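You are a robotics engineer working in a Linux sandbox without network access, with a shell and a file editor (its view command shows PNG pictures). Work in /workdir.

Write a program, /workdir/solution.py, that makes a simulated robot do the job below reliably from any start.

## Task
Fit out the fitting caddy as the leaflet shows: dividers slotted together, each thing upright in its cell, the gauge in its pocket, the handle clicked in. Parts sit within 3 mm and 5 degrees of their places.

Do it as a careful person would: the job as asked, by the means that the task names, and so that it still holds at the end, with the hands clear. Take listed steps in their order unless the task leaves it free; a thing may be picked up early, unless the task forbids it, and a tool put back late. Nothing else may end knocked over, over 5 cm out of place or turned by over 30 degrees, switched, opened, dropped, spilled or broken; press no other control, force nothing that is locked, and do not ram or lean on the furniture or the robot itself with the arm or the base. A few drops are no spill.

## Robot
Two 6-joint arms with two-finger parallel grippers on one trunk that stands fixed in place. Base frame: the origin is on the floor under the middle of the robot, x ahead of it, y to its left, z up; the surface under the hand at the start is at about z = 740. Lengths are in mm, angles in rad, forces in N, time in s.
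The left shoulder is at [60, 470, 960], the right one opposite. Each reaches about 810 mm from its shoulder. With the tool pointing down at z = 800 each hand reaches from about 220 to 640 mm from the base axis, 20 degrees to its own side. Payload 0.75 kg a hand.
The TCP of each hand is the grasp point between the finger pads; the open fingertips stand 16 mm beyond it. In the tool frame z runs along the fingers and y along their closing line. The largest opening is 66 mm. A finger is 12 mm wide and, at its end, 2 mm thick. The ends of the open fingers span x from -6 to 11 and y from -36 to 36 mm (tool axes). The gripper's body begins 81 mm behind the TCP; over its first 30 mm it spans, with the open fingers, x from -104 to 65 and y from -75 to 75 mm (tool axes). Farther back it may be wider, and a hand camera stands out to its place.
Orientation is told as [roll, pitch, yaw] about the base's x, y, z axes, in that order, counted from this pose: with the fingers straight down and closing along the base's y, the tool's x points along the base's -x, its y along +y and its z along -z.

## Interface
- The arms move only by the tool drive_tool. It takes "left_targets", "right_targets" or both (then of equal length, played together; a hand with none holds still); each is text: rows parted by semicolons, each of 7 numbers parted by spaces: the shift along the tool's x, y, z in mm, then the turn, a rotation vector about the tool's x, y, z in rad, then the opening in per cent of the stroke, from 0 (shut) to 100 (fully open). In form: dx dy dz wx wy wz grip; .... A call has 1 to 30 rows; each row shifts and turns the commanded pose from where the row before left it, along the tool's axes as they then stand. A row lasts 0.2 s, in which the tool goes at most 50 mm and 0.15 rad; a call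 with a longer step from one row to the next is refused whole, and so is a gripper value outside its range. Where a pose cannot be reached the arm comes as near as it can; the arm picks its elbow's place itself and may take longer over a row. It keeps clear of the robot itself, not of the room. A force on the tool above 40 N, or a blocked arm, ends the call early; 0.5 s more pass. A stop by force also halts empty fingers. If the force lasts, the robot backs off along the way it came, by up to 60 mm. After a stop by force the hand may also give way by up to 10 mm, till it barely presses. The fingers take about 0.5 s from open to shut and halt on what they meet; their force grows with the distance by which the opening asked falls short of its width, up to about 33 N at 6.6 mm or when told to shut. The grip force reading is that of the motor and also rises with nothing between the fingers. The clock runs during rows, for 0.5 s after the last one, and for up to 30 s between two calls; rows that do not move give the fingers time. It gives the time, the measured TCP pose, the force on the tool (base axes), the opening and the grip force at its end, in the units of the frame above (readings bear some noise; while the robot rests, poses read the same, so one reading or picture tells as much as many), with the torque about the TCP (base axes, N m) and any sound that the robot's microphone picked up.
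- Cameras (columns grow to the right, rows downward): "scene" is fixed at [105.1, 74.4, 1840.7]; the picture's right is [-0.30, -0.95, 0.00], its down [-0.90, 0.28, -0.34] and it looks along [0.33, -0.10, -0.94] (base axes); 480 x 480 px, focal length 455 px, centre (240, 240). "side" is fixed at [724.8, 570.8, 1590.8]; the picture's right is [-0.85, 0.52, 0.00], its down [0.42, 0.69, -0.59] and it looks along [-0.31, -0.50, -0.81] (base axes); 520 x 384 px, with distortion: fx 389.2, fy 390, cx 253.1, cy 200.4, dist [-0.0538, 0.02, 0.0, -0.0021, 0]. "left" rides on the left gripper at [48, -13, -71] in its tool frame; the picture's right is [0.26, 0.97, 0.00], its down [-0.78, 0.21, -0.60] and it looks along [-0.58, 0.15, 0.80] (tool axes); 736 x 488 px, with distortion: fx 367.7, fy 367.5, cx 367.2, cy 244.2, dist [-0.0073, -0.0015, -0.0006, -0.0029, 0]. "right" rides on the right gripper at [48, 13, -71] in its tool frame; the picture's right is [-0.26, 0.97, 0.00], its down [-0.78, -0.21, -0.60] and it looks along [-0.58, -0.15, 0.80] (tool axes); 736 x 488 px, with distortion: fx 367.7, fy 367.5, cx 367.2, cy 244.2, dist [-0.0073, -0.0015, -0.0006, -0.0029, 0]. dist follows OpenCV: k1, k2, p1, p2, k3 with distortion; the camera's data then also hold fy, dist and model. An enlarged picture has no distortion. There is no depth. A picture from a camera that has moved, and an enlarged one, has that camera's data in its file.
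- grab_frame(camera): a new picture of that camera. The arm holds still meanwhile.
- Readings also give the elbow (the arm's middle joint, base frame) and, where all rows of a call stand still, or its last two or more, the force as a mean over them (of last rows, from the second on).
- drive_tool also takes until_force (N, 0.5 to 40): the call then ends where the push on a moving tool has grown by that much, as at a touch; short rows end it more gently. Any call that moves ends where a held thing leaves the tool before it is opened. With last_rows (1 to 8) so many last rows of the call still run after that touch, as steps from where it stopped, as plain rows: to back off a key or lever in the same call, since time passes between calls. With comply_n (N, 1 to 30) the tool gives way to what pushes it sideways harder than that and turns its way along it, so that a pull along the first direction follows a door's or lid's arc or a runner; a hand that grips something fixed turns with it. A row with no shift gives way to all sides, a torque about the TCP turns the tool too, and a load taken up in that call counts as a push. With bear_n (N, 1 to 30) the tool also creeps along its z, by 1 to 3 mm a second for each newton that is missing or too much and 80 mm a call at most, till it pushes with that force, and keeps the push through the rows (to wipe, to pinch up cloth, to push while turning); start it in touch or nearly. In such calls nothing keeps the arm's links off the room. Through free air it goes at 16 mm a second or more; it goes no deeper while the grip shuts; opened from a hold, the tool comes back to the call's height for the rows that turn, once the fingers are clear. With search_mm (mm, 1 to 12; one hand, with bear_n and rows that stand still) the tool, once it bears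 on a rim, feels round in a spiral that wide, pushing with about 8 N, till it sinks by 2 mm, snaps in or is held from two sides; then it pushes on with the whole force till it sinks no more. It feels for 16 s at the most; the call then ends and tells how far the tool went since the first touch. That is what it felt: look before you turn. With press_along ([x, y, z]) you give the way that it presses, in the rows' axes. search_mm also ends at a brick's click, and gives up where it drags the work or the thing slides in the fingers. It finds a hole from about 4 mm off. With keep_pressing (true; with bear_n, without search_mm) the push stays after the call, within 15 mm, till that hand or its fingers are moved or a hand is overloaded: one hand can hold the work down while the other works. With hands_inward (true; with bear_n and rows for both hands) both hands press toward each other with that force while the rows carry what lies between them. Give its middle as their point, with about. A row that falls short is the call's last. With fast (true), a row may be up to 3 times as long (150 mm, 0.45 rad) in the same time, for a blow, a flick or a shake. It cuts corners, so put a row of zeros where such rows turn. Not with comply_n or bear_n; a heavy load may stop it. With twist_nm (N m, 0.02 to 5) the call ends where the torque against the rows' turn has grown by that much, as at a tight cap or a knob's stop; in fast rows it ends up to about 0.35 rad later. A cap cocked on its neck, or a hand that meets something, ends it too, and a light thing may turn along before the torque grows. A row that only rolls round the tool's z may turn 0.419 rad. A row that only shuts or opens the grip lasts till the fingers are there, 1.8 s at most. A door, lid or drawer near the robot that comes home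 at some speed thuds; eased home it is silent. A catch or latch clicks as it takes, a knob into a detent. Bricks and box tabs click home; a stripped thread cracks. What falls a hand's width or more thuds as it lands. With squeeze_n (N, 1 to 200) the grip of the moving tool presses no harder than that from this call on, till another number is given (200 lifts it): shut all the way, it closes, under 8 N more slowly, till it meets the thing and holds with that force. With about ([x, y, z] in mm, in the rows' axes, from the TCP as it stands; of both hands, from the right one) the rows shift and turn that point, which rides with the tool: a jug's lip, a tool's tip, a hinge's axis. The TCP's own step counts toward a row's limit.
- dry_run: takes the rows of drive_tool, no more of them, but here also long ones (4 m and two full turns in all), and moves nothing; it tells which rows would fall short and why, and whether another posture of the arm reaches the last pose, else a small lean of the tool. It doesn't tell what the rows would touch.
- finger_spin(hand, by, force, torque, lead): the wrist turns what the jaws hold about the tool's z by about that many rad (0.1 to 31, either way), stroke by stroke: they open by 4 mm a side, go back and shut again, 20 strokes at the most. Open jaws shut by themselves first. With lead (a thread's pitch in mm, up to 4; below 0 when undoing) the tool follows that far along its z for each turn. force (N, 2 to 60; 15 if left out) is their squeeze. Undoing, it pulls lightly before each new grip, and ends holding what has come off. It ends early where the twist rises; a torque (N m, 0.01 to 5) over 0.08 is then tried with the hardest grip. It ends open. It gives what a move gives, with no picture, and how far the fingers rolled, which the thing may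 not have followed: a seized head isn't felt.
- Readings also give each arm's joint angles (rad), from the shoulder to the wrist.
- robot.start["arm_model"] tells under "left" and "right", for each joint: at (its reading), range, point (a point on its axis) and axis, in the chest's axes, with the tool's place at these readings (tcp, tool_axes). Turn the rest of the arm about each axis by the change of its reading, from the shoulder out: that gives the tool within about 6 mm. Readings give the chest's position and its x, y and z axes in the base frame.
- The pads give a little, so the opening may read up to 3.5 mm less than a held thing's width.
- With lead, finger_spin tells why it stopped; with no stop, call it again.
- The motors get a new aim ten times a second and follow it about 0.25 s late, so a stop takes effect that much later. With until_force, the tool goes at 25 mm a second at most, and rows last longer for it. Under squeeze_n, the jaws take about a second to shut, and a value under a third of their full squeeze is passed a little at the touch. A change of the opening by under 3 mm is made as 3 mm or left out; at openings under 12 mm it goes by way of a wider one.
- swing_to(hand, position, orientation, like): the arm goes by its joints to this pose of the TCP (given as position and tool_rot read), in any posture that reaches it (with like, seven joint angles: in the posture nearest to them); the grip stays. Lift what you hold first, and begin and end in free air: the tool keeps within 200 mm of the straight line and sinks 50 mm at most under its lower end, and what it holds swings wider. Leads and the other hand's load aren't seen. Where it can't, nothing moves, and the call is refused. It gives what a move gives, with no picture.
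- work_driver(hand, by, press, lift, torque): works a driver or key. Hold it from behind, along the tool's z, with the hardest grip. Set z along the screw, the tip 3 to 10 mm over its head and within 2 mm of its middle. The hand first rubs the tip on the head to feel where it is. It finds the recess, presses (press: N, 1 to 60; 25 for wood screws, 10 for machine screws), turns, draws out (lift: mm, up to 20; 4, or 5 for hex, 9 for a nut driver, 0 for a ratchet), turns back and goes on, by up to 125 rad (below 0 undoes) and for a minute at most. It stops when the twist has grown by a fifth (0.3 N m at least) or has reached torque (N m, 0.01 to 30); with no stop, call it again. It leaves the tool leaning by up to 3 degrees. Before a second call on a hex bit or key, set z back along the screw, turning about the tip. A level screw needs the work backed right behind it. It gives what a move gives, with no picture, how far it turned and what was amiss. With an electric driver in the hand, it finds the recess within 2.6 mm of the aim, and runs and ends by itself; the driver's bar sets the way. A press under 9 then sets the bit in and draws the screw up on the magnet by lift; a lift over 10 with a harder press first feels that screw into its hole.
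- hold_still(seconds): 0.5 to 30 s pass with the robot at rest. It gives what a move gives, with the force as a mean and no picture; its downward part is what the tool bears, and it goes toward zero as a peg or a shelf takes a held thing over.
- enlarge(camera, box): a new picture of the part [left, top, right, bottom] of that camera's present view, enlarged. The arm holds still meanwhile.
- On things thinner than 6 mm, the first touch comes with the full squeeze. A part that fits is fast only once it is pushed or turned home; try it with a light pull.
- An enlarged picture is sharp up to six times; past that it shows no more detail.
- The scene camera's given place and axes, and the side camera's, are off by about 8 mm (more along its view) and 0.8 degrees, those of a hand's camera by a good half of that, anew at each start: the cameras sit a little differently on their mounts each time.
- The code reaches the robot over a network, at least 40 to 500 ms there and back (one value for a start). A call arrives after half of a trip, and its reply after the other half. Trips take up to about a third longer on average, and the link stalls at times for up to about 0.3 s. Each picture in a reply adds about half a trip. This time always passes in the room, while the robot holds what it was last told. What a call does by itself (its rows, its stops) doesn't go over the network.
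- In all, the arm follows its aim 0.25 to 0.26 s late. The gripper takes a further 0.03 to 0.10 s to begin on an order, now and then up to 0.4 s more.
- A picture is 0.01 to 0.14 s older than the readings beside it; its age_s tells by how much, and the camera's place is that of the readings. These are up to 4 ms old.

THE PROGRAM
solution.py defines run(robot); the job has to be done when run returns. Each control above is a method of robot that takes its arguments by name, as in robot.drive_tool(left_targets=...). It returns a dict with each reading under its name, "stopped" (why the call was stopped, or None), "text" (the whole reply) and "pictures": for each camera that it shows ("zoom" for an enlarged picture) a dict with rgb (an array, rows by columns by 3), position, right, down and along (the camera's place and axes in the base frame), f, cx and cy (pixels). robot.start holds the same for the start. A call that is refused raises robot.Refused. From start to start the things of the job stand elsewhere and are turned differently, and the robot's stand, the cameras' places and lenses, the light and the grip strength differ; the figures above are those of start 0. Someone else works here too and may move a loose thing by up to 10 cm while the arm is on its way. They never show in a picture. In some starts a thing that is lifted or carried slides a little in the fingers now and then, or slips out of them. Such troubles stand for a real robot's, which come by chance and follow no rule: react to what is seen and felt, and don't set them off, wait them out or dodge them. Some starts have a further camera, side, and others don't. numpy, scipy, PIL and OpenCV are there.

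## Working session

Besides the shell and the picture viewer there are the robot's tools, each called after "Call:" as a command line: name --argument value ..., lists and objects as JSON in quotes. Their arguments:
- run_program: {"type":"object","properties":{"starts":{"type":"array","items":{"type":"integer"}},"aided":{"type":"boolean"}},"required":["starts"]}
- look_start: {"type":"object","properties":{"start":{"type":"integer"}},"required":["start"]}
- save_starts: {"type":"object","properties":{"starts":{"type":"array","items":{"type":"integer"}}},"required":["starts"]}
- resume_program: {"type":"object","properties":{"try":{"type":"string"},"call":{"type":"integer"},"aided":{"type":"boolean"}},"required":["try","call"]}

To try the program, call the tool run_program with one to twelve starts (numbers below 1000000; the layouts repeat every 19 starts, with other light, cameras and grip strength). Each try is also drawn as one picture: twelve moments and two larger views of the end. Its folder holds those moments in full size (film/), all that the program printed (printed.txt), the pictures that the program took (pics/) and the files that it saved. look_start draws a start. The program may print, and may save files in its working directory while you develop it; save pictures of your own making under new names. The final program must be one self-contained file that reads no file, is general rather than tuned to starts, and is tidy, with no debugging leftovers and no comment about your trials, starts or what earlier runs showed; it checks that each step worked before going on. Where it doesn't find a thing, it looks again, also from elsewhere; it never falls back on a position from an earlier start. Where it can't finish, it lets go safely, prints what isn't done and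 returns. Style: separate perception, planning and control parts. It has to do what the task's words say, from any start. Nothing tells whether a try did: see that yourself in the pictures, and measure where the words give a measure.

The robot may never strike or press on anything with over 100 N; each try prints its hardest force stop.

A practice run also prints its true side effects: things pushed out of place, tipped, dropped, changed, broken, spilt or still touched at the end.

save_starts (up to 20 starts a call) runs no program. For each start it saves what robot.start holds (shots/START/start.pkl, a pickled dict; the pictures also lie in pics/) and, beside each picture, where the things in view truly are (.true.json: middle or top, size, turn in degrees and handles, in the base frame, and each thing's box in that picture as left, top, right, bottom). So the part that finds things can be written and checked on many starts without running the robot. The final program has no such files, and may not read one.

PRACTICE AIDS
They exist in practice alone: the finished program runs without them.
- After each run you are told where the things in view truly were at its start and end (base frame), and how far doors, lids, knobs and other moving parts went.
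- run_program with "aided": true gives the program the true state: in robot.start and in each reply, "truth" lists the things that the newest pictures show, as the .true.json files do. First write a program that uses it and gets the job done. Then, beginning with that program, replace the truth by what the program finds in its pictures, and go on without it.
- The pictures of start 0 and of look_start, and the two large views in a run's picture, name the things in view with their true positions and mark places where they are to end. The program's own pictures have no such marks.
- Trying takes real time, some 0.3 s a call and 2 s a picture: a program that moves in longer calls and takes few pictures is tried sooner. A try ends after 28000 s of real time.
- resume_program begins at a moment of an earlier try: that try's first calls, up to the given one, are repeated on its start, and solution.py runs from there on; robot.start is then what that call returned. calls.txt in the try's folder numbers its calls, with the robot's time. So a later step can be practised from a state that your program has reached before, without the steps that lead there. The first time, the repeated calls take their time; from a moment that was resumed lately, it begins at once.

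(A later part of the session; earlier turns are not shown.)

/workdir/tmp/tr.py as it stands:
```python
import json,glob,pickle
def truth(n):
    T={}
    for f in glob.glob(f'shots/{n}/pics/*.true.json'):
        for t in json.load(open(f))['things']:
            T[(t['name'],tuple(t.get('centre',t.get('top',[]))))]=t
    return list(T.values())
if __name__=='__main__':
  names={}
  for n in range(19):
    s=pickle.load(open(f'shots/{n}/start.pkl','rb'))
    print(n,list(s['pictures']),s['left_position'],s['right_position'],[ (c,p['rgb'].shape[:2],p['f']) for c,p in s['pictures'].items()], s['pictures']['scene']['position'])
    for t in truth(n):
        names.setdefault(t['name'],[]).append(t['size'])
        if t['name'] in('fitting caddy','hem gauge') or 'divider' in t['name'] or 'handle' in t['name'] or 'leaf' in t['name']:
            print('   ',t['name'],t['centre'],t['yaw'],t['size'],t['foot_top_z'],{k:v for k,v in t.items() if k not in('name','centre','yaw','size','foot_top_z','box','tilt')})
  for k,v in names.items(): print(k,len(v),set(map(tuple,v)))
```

```bash
cd /workdir; cat lib/geom.py lib/solids.py; cat tmp/ed.py; cat lib/rec.py
```

```text
import collections
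import functools
import itertools

import cv2
import numpy as np
from scipy.spatial import ConvexHull
from scipy.spatial.transform import Rotation

# ======================================================================================
# Geometry. Lengths are in mm, angles in rad, poses are 4 x 4 matrices.
# ======================================================================================

DEG = np.pi / 180
X, Y, Z = np.eye(3)
DOWN = np.diag([-1.0, 1.0, -1.0])       # the tool's axes at roll = pitch = yaw = 0
TABLE = 740.0
norm = np.linalg.norm


def unit(v):
    v = np.asarray(v, float)
    return v / np.maximum(norm(v, axis=-1, keepdims=True), 1e-12)


def turn(rotvec):
    return cv2.Rodrigues(np.array(rotvec, float).reshape(3, 1))[0]


def rotvec(R):
    return Rotation.from_matrix(R).as_rotvec()


def pose(R=np.eye(3), p=(0, 0, 0)):
    T = np.eye(4)
    T[:3, :3], T[:3, 3] = R, p
    return T


def shift(x, y, z):
    return pose(p=(x, y, z))


def upright(x, y, z, yaw=0.0):
    return pose(turn(Z * yaw), (x, y, z))


def inv(T):
    return pose(T[:3, :3].T, -T[:3, :3].T @ T[:3, 3])


def apply(T, points):
    return np.asarray(points, float) @ T[:3, :3].T + T[:3, 3]


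def nudged(T, twist):
    """T shifted by twist[:3] and turned about its own origin by twist[3:], in base axes."""
    return pose(turn(twist[3:]) @ T[:3, :3], T[:3, 3] + twist[:3])


def twist_between(A, B):
    """The twist for which nudged(A, twist) is B."""
    return np.r_[B[:3, 3] - A[:3, 3], rotvec(B[:3, :3] @ A[:3, :3].T)]


def between(A, B, step):
    """Poses on the straight way from A (left out) to B; a turn counts at an arm of 200 mm."""
    twist = twist_between(A, B)
    count = int(max(norm(twist[:3]), 200 * norm(twist[3:])) / step) + 1
    return [nudged(A, twist * (k + 1) / count) for k in range(count)]


def nearest_rotation(M):
    U, _, V = np.linalg.svd(M)
    return U @ V


def yaw_of(T):
    return np.arctan2(T[1, 0], T[0, 0])


def tilt_of(T):
    return np.arccos(np.clip(T[2, 2], -1, 1))


def wrap(angle, period=2 * np.pi):
    return (angle + period / 2) % period - period / 2


def cross_matrix(v):
    return np.cross(np.eye(3), v)


def spread(mm, deg, axes=np.eye(3), lever=(0, 0, 0)):
    """Twists (columns) that span one standard deviation of a pose: shifts along `axes` and
    turns about them, through a point that lies `lever` from the pose's origin."""
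    S = np.zeros((6, 6))
    S[:3, :3] = axes * mm
    S[3:, 3:] = axes * np.multiply(deg, DEG)
    S[:3, 3:] = cross_matrix(lever) @ S[3:, 3:]
    return S


class Frame:
    """A pose T that may ride on another frame."""

    def __init__(self, T=np.eye(4), parent=None):
        self.parent = parent
        self.T = T

    @property
    def T(self):
        return self.parent.T @ self.local if self.parent else self.local

    @T.setter
    def T(self, T):
        self.set_local(inv(self.parent.T) @ T if self.parent else T)

    def set_local(self, T):
        self.local = pose(nearest_rotation(T[:3, :3]), T[:3, 3])

    @property
    def p(self):
        return self.T[:3, 3]

    def ride(self, parent):
        T, self.parent = self.T, parent
        self.T = T

    def chain(self):
        return [self] + (self.parent.chain() if self.parent else [])
from geom import *

# ======================================================================================
# Solids: what parts are made of, for casting rays and for drawing their edges.
# ======================================================================================


class Block:
    """The convex hull of some points."""

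    def __init__(self, points, material, drawn=True):
        self.points, self.material = np.array(points, float), material
        self.planes = np.unique(ConvexHull(self.points).equations.round(7), axis=0)
        on = (abs(self.points @ self.planes[:, :3].T + self.planes[:, 3]) < 1e-4).astype(int)
        self.edges = self.points[np.argwhere(np.triu(on @ on.T >= 2, 1) & drawn)]
        self.centre = (self.points.min(0) + self.points.max(0)) / 2
        self.radius = norm(self.points - self.centre, axis=1).max()

    def hit(self, eye, rays):
        slope = rays @ self.planes[:, :3].T
        slope[abs(slope) < 1e-12] = 1e-12
        t = -(self.planes[:, :3] @ eye + self.planes[:, 3]) / slope
        entry = np.where(slope < 0, t, -np.inf)
        near, far = entry.max(1), np.where(slope > 0, t, np.inf).min(1)
        depth = np.where((near < far) & (far > 0), np.maximum(near, 0), np.inf)
        return depth, self.planes[entry.argmax(1), :3]

    def segments(self, eye):
        return self.edges

    def distance(self, points):
        return (points @ self.planes[:, :3].T + self.planes[:, 3]).max(1)


class Round:
    """A cylinder or the frustum of a cone, from point a to point b."""

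    def __init__(self, a, b, radius_a, radius_b, material, rims=(0, 1), drawn=True):
        self.a, self.b = np.array(a, float), np.array(b, float)
        self.radii, self.material = (radius_a, radius_b), material
        self.length, self.axis = norm(self.b - self.a), unit(self.b - self.a)
        self.taper = (radius_b - radius_a) / self.length
        self.centre, self.radius = (self.a + self.b) / 2, np.hypot(self.length / 2, max(self.radii))
        self.rims, self.drawn = rims if drawn else (), drawn

    def hit(self, eye, rays):
        eye = eye - self.a
        h0, dh = eye @ self.axis, rays @ self.axis
        dh[abs(dh) < 1e-12] = 1e-12
        p0, dp = eye - h0 * self.axis, rays - dh[:, None] * self.axis
        r0, dr = self.radii[0] + self.taper * h0, self.taper * dh
        a, b, c = (dp * dp).sum(1) - dr * dr + 1e-12, dp @ p0 - r0 * dr, p0 @ p0 - r0 * r0
        square = b * b - a * c
        t = (-b - np.sqrt(np.maximum(square, 0))) / a
        depth = np.where((square > 0) & (t > 0) & (abs(h0 + t * dh - self.length / 2) < self.length / 2), t, np.inf)
        normal = unit(unit(p0 + t[:, None] * dp) - self.taper * self.axis)
        if not 0 <= h0 <= self.length:
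            end = int(h0 > 0)
            t = (end * self.length - h0) / dh
            on_cap = (t > 0) & (norm(p0 + t[:, None] * dp, axis=1) < self.radii[end])
            depth[on_cap], normal[on_cap] = t[on_cap], self.axis * (2 * end - 1)
        return depth, normal

    def segments(self, eye):
        """Short tangents of the rims, and the two lines of the outline as seen from the eye."""
        height = (eye - self.a) @ self.axis
        aside = eye - self.a - height * self.axis
        u = unit(aside)
        v = np.cross(self.axis, u)
        found = [np.zeros((0, 2, 3))]
        for end in self.rims:
            r = self.radii[end]
            count = int(np.clip(2.5 * r, 12, 44))
            angle = (np.arange(count)[:, None] + 0.5) * 2 * np.pi / count
            middle = (self.a, self.b)[end] + r * (np.cos(angle) * u + np.sin(angle) * v)
            half = r * np.pi / count * (np.cos(angle) * v - np.sin(angle) * u)
            found.append(np.stack([middle - half, middle + half], 1))
        cosine = (self.radii[0] + self.taper * height) / max(norm(aside), 1e-9)
        if self.drawn and abs(cosine) < 1:
            for sine in (np.sqrt(1 - cosine ** 2), -np.sqrt(1 - cosine ** 2)):
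                out = cosine * u + sine * v
                found.append([[self.a + self.radii[0] * out, self.b + self.radii[1] * out]])
        return np.concatenate(found)

    def distance(self, points):
        height = (points - self.a) @ self.axis
        radial = norm(points - self.a - height[:, None] * self.axis, axis=1)
        radial -= self.radii[0] + self.taper * np.clip(height, 0, self.length)
        axial = abs(height - self.length / 2) - self.length / 2
        return np.where((radial > 0) & (axial > 0), np.hypot(radial, axial), np.maximum(radial, axial))


def box(xs, ys, zs, material, drawn=True):
    return Block(list(itertools.product(xs, ys, zs)), material, drawn)


def prism(outline, axis, span, material):
    """A convex outline drawn out along the axis with the given index."""
    return Block([np.insert(np.array(p, float), axis, s) for p in outline for s in span], material)


def lathe(profile, material, x=0.0, y=0.0):
    """An upright solid of revolution from a list of (radius, height)."""
    return [Round((x, y, h0), (x, y, h1), r0, r1, material, rims=(0, 1) if i == 0 else (1,))
            for i, ((r0, h0), (r1, h1)) in enumerate(zip(profile, profile[1:]))]


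def disc(radius, height, material, x=0.0, y=0.0):
    """A round mark on a level face."""
    return Round((x, y, height - 0.05), (x, y, height), radius, radius, material, rims=(1,))


class Body(Frame):
    """A list of solids at a pose."""

    def __init__(self, name, solids, T=np.eye(4), parent=None):
        super().__init__(T, parent)
        self.name = name
        self.set_solids(solids)

    def set_solids(self, solids):
        self.solids = solids
        self.centres = np.array([s.centre for s in solids])
        self.radii = np.array([s.radius for s in solids])
        self.centre = (self.centres.min(0) + self.centres.max(0)) / 2
        self.radius = (norm(self.centres - self.centre, axis=1) + self.radii).max()

    def distance(self, points):
        """Signed distances of points (base frame) from the body; a lower bound beyond corners."""
        local = apply(inv(self.T), points)
        return np.min([s.distance(local) for s in self.solids], axis=0)


def cast(bodies, eye, rays):
    """For unit rays from the eye: depth, normal, material and body index of the first hit."""
    count = len(rays)
    depth, normal = np.full(count, np.inf), np.tile(Z, (count, 1))
    material, owner = np.full(count, 'table', object), np.full(count, -1)
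    for index, body in enumerate(bodies):
        R, origin = body.T[:3, :3], apply(inv(body.T), eye)
        local, to_centre = rays @ R, body.centre - origin
        near = np.flatnonzero(to_centre @ to_centre - np.maximum(local @ to_centre, 0) ** 2 < body.radius ** 2)
        if not len(near):
            continue
        offsets = body.centres - origin
        passing = (offsets ** 2).sum(1) - (local[near] @ offsets.T) ** 2 < body.radii ** 2
        for k in np.flatnonzero(passing.any(0)):
            rows = near[passing[:, k]]
            t, n = body.solids[k].hit(origin, local[rows])
            closer = t < depth[rows]
            rows = rows[closer]
            depth[rows], normal[rows] = t[closer], n[closer] @ R.T
            material[rows], owner[rows] = body.solids[k].material, index
    return depth, normal, material, owner
def sub(path,*pairs):
    s=open('/workdir/lib/'+path).read()
    for a,b in zip(pairs[::2],pairs[1::2]):
        assert s.count(a)==1,(path,a,s.count(a))
        s=s.replace(a,b)
    open('/workdir/lib/'+path,'w').write(s)
def span(path,a,b,new):
    s=open('/workdir/lib/'+path).read();assert s.count(a)==1,(a,s.count(a));i=s.index(a);j=s.index(b,i+1) if b else len(s)
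    open('/workdir/lib/'+path,'w').write(s[:i]+new+s[j:])
"""Development only: records every reply of the robot so that a run can be replayed offline."""
import pickle,cv2,numpy as np,copy,sys
def pack(r):
    r=dict(r)
    r['pictures']={k:{**p,'rgb':cv2.imencode('.png',np.ascontiguousarray(p['rgb']))[1]} for k,p in r.get('pictures',{}).items()}
    return r
def unpack(r):
    r=dict(r);r['pictures']={k:{**p,'rgb':cv2.imdecode(p['rgb'],1)} for k,p in r['pictures'].items()};return r
class Recorder:
    def __init__(s,robot):
        s.r=robot;s.start=robot.start;s.Refused=robot.Refused;s.f=open('rec.pkl','wb');pickle.dump(('start',{},pack(robot.start)),s.f);s.n=0
    def __getattr__(s,name):
        def call(**kw):
            try: r=getattr(s.r,name)(**kw)
            except s.Refused as e:
                pickle.dump((name,kw,str(e)),s.f);s.f.flush();s.n+=1;raise
            pickle.dump((name,kw,pack(r)),s.f);s.f.flush();s.n+=1
            if r.get('stopped'): print('   STOP',s.n,r['stopped'][:110])
            return r
        return call
def records(path):
    f=open(path,'rb')
    while True:
        try: yield pickle.load(f)
        except EOFError: return
class End(BaseException): pass
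class Replay:
    class Refused(Exception): pass
    def __init__(s,path,until=10**9):
        s.it=records(path);s.start=unpack(next(s.it)[2]);s.n=0;s.until=until
    def __getattr__(s,name):
        def call(**kw):
            if s.n>=s.until: raise End('until')
            try: n,k,r=next(s.it)
            except StopIteration: raise End('end of record')
            s.n+=1
            if n!=name or k.get('camera')!=kw.get('camera'): raise End('diverged at %d: %s vs %s'%(s.n,name,n))
            if isinstance(r,str): raise s.Refused(r)
            return unpack(r)
        return call
```

```bash
cd /workdir; grep -v '^$' runs/024_start0/printed.txt | cut -c1-260 | tail -42; cat tmp/mock.py; cat tmp/relook.py
```

```text
gauge left direct cost 1.1 lean 0 x 0 cpu 1 t 40
  #1 c34 see27 sup 0.40 all 0.61 [-354.6   25.4  -16.     0.1    0.    -3.7]
  #2 c38 see27 sup 0.53 all 0.65 [-355.1   25.1  -16.     0.2    0.    -3.8]
  #3 c45 see27 sup 0.52/0.36 all 0.45/0.48 gap 1.7 sl [ 3.5 -0.1 -0.7  0.3  0.3 -0.2] [-0.2 -2.4 56.9 -0.4 -3.2  0.3]
  #4 c50 see27 sup 0.43/0.42 all 0.39/0.50 gap 1.7 sl [ 3.6 -0.1 -0.9  0.4  0.2 -0.2] [ 2.9  0.2 21.5 -0.1 -3.7 -0.2]
  #5 c57 see27 sup 0.42/0.44 all 0.39/0.50 gap 1.7 sl [ 3.6 -0.1 -1.1  0.4  0.1 -0.2] [ 3.1  0.1 21.9  0.  -3.4  0. ]
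  #6 c62 see27 sup 0.48/0.41 all 0.40/0.49 gap 1.7 sl [ 0.5 -0.3 -1.3  1.4  1.2 -0.5] [ 6.5 -0.3 12.8 -1.1 -2.8  0.5]
  #7 c67 see27 sup 0.58/0.38 all 0.46/0.49 gap 1.7 sl [ 0.3 -0.3 -1.5  1.4  0.8 -0.7] [-1.  -1.   5.8  0.1 -1.5  0.1]
  #8 c72 see27 sup 0.58/0.39 all 0.40/0.49 gap 1.7 sl [ 0.3 -0.1 -1.   1.4  1.  -0.6] [ 0.4 -0.1  0.5 -0.  -0.3  0.4]
  #9 c78 see27 sup 0.57/0.24 all 0.50/0.48 [ 0.8  0.4 -2.  -1.  -0.5  0. ]
  saved at call 78
handle left direct cost 1.4 lean 26 x 0 cpu 7 t 103
  #10 c82 see27 sup 0.61 all 0.59 [-32.3 148.7  -1.   -0.1   0.    6.4]
  #11 c86 see27 sup 0.59 all 0.57 [-32.6 148.7  -1.   -0.3   0.    6.4]
  #12 c93 see27 sup 0.53/0.52 all 0.55/0.45 gap 20.0 sl [-2.3 -0.  -3.8 -0.9  0.3  0.1] [ 1.3 -1.9 73.1  0.9 -1.6 -0.2]
  #13 c103 see27 sup 0.55/0.62 all 0.53/0.48 gap 20.0 sl [-2.1 -0.1 -4.2 -1.1  0.1  0.3] [ 0.5  0.5 38.   0.4 -2.5 -0.4]
  #14 c112 see27 sup 0.58/0.60 all 0.53/0.48 gap 20.0 sl [-1.9 -0.  -4.1 -1.3 -0.   0.3] [ 0.4  1.1 38.3  0.4 -2.3 -0.2]
  #15 c121 see27 sup 0.57/0.62 all 0.54/0.48 gap 20.0 sl [-2.  -0.  -4.1 -1.3  0.   0.3] [ 0.3  0.8 38.6  0.3 -2.2 -0.2]
  #16 c126 see27 sup 0.50/0.57 all 0.53/0.48 gap 19.7 sl [-2.2 -0.1 -4.2 -1.5 -0.3  0.5] [-0.3 -1.  25.5  0.1 -2.4 -0.6]
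  #17 c131 see27 sup 0.55/0.51 all 0.53/0.48 gap 19.7 sl [-2.6 -0.  -3.9 -1.7 -0.7  0.4] [ 0.1  0.2 17.2  0.3 -0.9 -0. ]
  #18 c137 see27 sup 0.50/0.52 all 0.55/0.48 gap 19.7 sl [-2.8  0.1 -3.7 -1.7 -0.2  0.5] [ 1.6  1.4  6.3  0.4 -0.1  0.1]
[-0.7  1.9 13.4] [] ['stopped', 'text', 't', 'pictures']
  #19 c142 see27 sup 0.50/0.50 all 0.55/0.47 gap 20.0 sl [-2.9  0.1 -3.8 -1.6  0.1  0.5] [ 1.7  1.6  6.1  0.5 -0.   0.1]
[-2.2  4.9 15.6] [] ['stopped', 'text', 't', 'pictures']
  #20 c147 see27 sup 0.51/0.47 all 0.54/0.47 gap 19.7 sl [-2.8  0.  -4.  -1.2  0.8  0.5] [ 1.7  1.9  5.9  0.5 -0.   0.1]
[ 0.  -0.4 12.1] [] ['stopped', 'text', 't', 'pictures']
  #21 c152 see27 sup 0.48/0.46 all 0.53/0.48 gap 18.0 sl [-3.5  0.2 -8.8 -1.1  1.3  0.4] [ 2.5  2.4  5.7  1.2 -0.5  0. ]
[-4.4  7.6 20.3] ['heard: snap'] ['stopped', 'text', 't', 'heard', 'pictures']
  #22 c157 see27 sup 0.44/0.41 all 0.46/0.47 gap 17.7 sl [-3.5  0.3 -9.3 -0.4  2.3  0.5] [ 3.3  3.5  4.5  1.6 -1.1 -0. ]
  #23 c163 see27 sup 0.51/0.46 all 0.55/0.47 [ 2.4  2.6  5.   1.4 -0.8  0.1]
  saved at call 163
INSPECT #24 c170  caddy 0.56
   gauge            0.63   97 [ 0.5 -0.  -0.9 -0.2 -0.4 -0.1] 
   handle           0.58  210 [ 0.9  2.5  5.4  1.2 -0.5 -0.2] NOT IN PLACE
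"""planning check with an ideal robot and no pictures"""
import sys,os,pickle,io,contextlib;sys.path[:0]=['/workdir/lib','/workdir/tmp']
from dbg import *
from tr import truth
FOUND={}
for f in __import__('glob').glob('/workdir/tmp/found*.pkl'): FOUND.update(pickle.load(open(f,'rb')))
class Robot(rec.Replay):
    def __init__(s,n): s.start=pickle.load(open(f'/workdir/shots/{n}/start.pkl','rb'));s.n=0
class Mock(Dev):
    def __init__(s,n):
        super().__init__(Robot(n));s.nn=n;s.log=[];J=s
        def put(a,q):
            T=a.kinematics.forward(q);r=J.link.reading;r[a.name+'_position']=T[:3,3];r[a.name+'_tool_rot']=Rotation.from_matrix(T[:3,:3]@DOWN).as_euler('xyz');r[a.name+'_finger_gap']=J.part.width if a.opening<1 else a.opening;a.aim=T;a.aim_known=True;a.refresh()
        for a in s.arms:
            a.swing=lambda q,a=a:put(a,q);a.follow=lambda p,a=a:(put(a,p[-1]),J.log.append((a.name,len(p),min(a.kinematics.ease(q) for q in p))));a.drive=lambda c,a=a:put(a,a.q)
    def survey(s):
        F=FOUND[s.nn+19];T=truth(s.nn);P=np.array([t['centre'][:2] for t in T]);K=s.kit
        mine=np.array([F[b.name][:2,3] for b in K.plates+K.things[:9]]);tr=np.array([P[norm(P-m,axis=1).argmin()] for m in mine-np.median([m-P[norm(P-m,axis=1).argmin()] for m in mine[6:]],0)])
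        A=np.linalg.lstsq(np.c_[mine,np.ones(15)],tr,rcond=None)[0]
        for b in K.parts:
            if b.parent is None: M=F[b.name].copy();M[:2,3]=np.r_[M[:2,3],1]@A;b.T=M
        s.eyes.known=list(K.parts);s.planner.table=ConvexHull(np.vstack([corners(p)[:,:2] for p in s.eyes.standing()]))
        for a in s.arms: a.swing(s.parking(a))
    def see(s,arm,part,observer=None,loose=1):
        if loose==2 and arm.held and observer is None: s.out.append('NOVIEW')
    def press(s,*a): pass
    def save(s): pass
    def grasp(s,arm,part,grip): s.arm,s.part=arm,part;super().grasp(arm,part,grip)
    def take(s,arm,part,grip):
        way=s.way;s.out.append('%s%s%.0f/%.0f'%(way.arm.name[0],'' if s.direct else '>',np.degrees(np.arccos(-way.grip[2,2]))*np.sign(way.grip[0,2]+1e-6),way.cost));super().take(arm,part,grip)
    def slide_rack(s,d): s.out.append('RACK%d'%d);super().slide_rack(d)
    def recover(s,p):
        s.out.append('[%s]'%sys.exception());p.ride(s.kit.caddy);p.local=p.place
        for a in s.arms: a.held=None;a.opening=66;a.swing(s.parking(a))
if __name__=='__main__':
  for n in eval(sys.argv[1]):
    J=Mock(n);J.out=[];J.survey();t=time.time();J.eyes.glance=lambda:True;J.eyes.inspect=lambda w:(J.out.append('I%d'%len(w)),[])[1];J.inspect=lambda:Job.inspect(J)
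    with contextlib.redirect_stdout(io.StringIO()): J.work()
    print(n,' '.join(J.out),'rows',sum(l[1] for l in J.log),'ease %.2f'%min(l[2] for l in J.log),'%.0fs'%(time.time()-t),flush=True)
"""rerun recorded looks offline: RUN "filter(st)" [cols]"""
import sys,os;sys.path[:0]=['/workdir/lib','/workdir/tmp']
from dbg import *
def snaps(d): return rec.records(f'/workdir/runs/{d}/looks.pkl')
def setup(st):
    st=dict(st,start=os.path.abspath(st['start']));J=resumed(None,st);pics=list(rec.unpack(st['pics'])['pictures'].values())
    J.link.picture=lambda *a:pics.pop(0);J.grip=st['grip'];J.k=st['k']
    by={b.name:b for b in J.kit.parts+J.arms};a,p,o,l=st['args'];return J,by[a],by[p],by.get(o),l
def relook(st,show=True):
    J,a,p,o,l=setup(st);ok='';t=time.process_time();J.shot=lambda tag:'#%d %s'%(st['k'],tag)
    try: Job.see(J,a,p,o,l)
    except Trouble: ok='FAIL '
    if show: J.debug(ok+st['tag']+' %.1fs'%(time.process_time()-t),a,p)
    return J
if __name__=='__main__':
    ims=[]
    for st in snaps(sys.argv[1]):
        k,name,tag=st['k'],st['args'][1],st['tag']
        if eval(sys.argv[2]):
            J=relook(st);f=J.eyes.fit;im=np.hstack([cv2.resize(draw(f,v),(736,488)) for v in f.views]);ims.append(np.pad(im,[[0,0],[0,1472-im.shape[1]],[0,0]]))
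    cv2.imwrite('/workdir/tmp/a.png',np.vstack(ims[-4:]))
```

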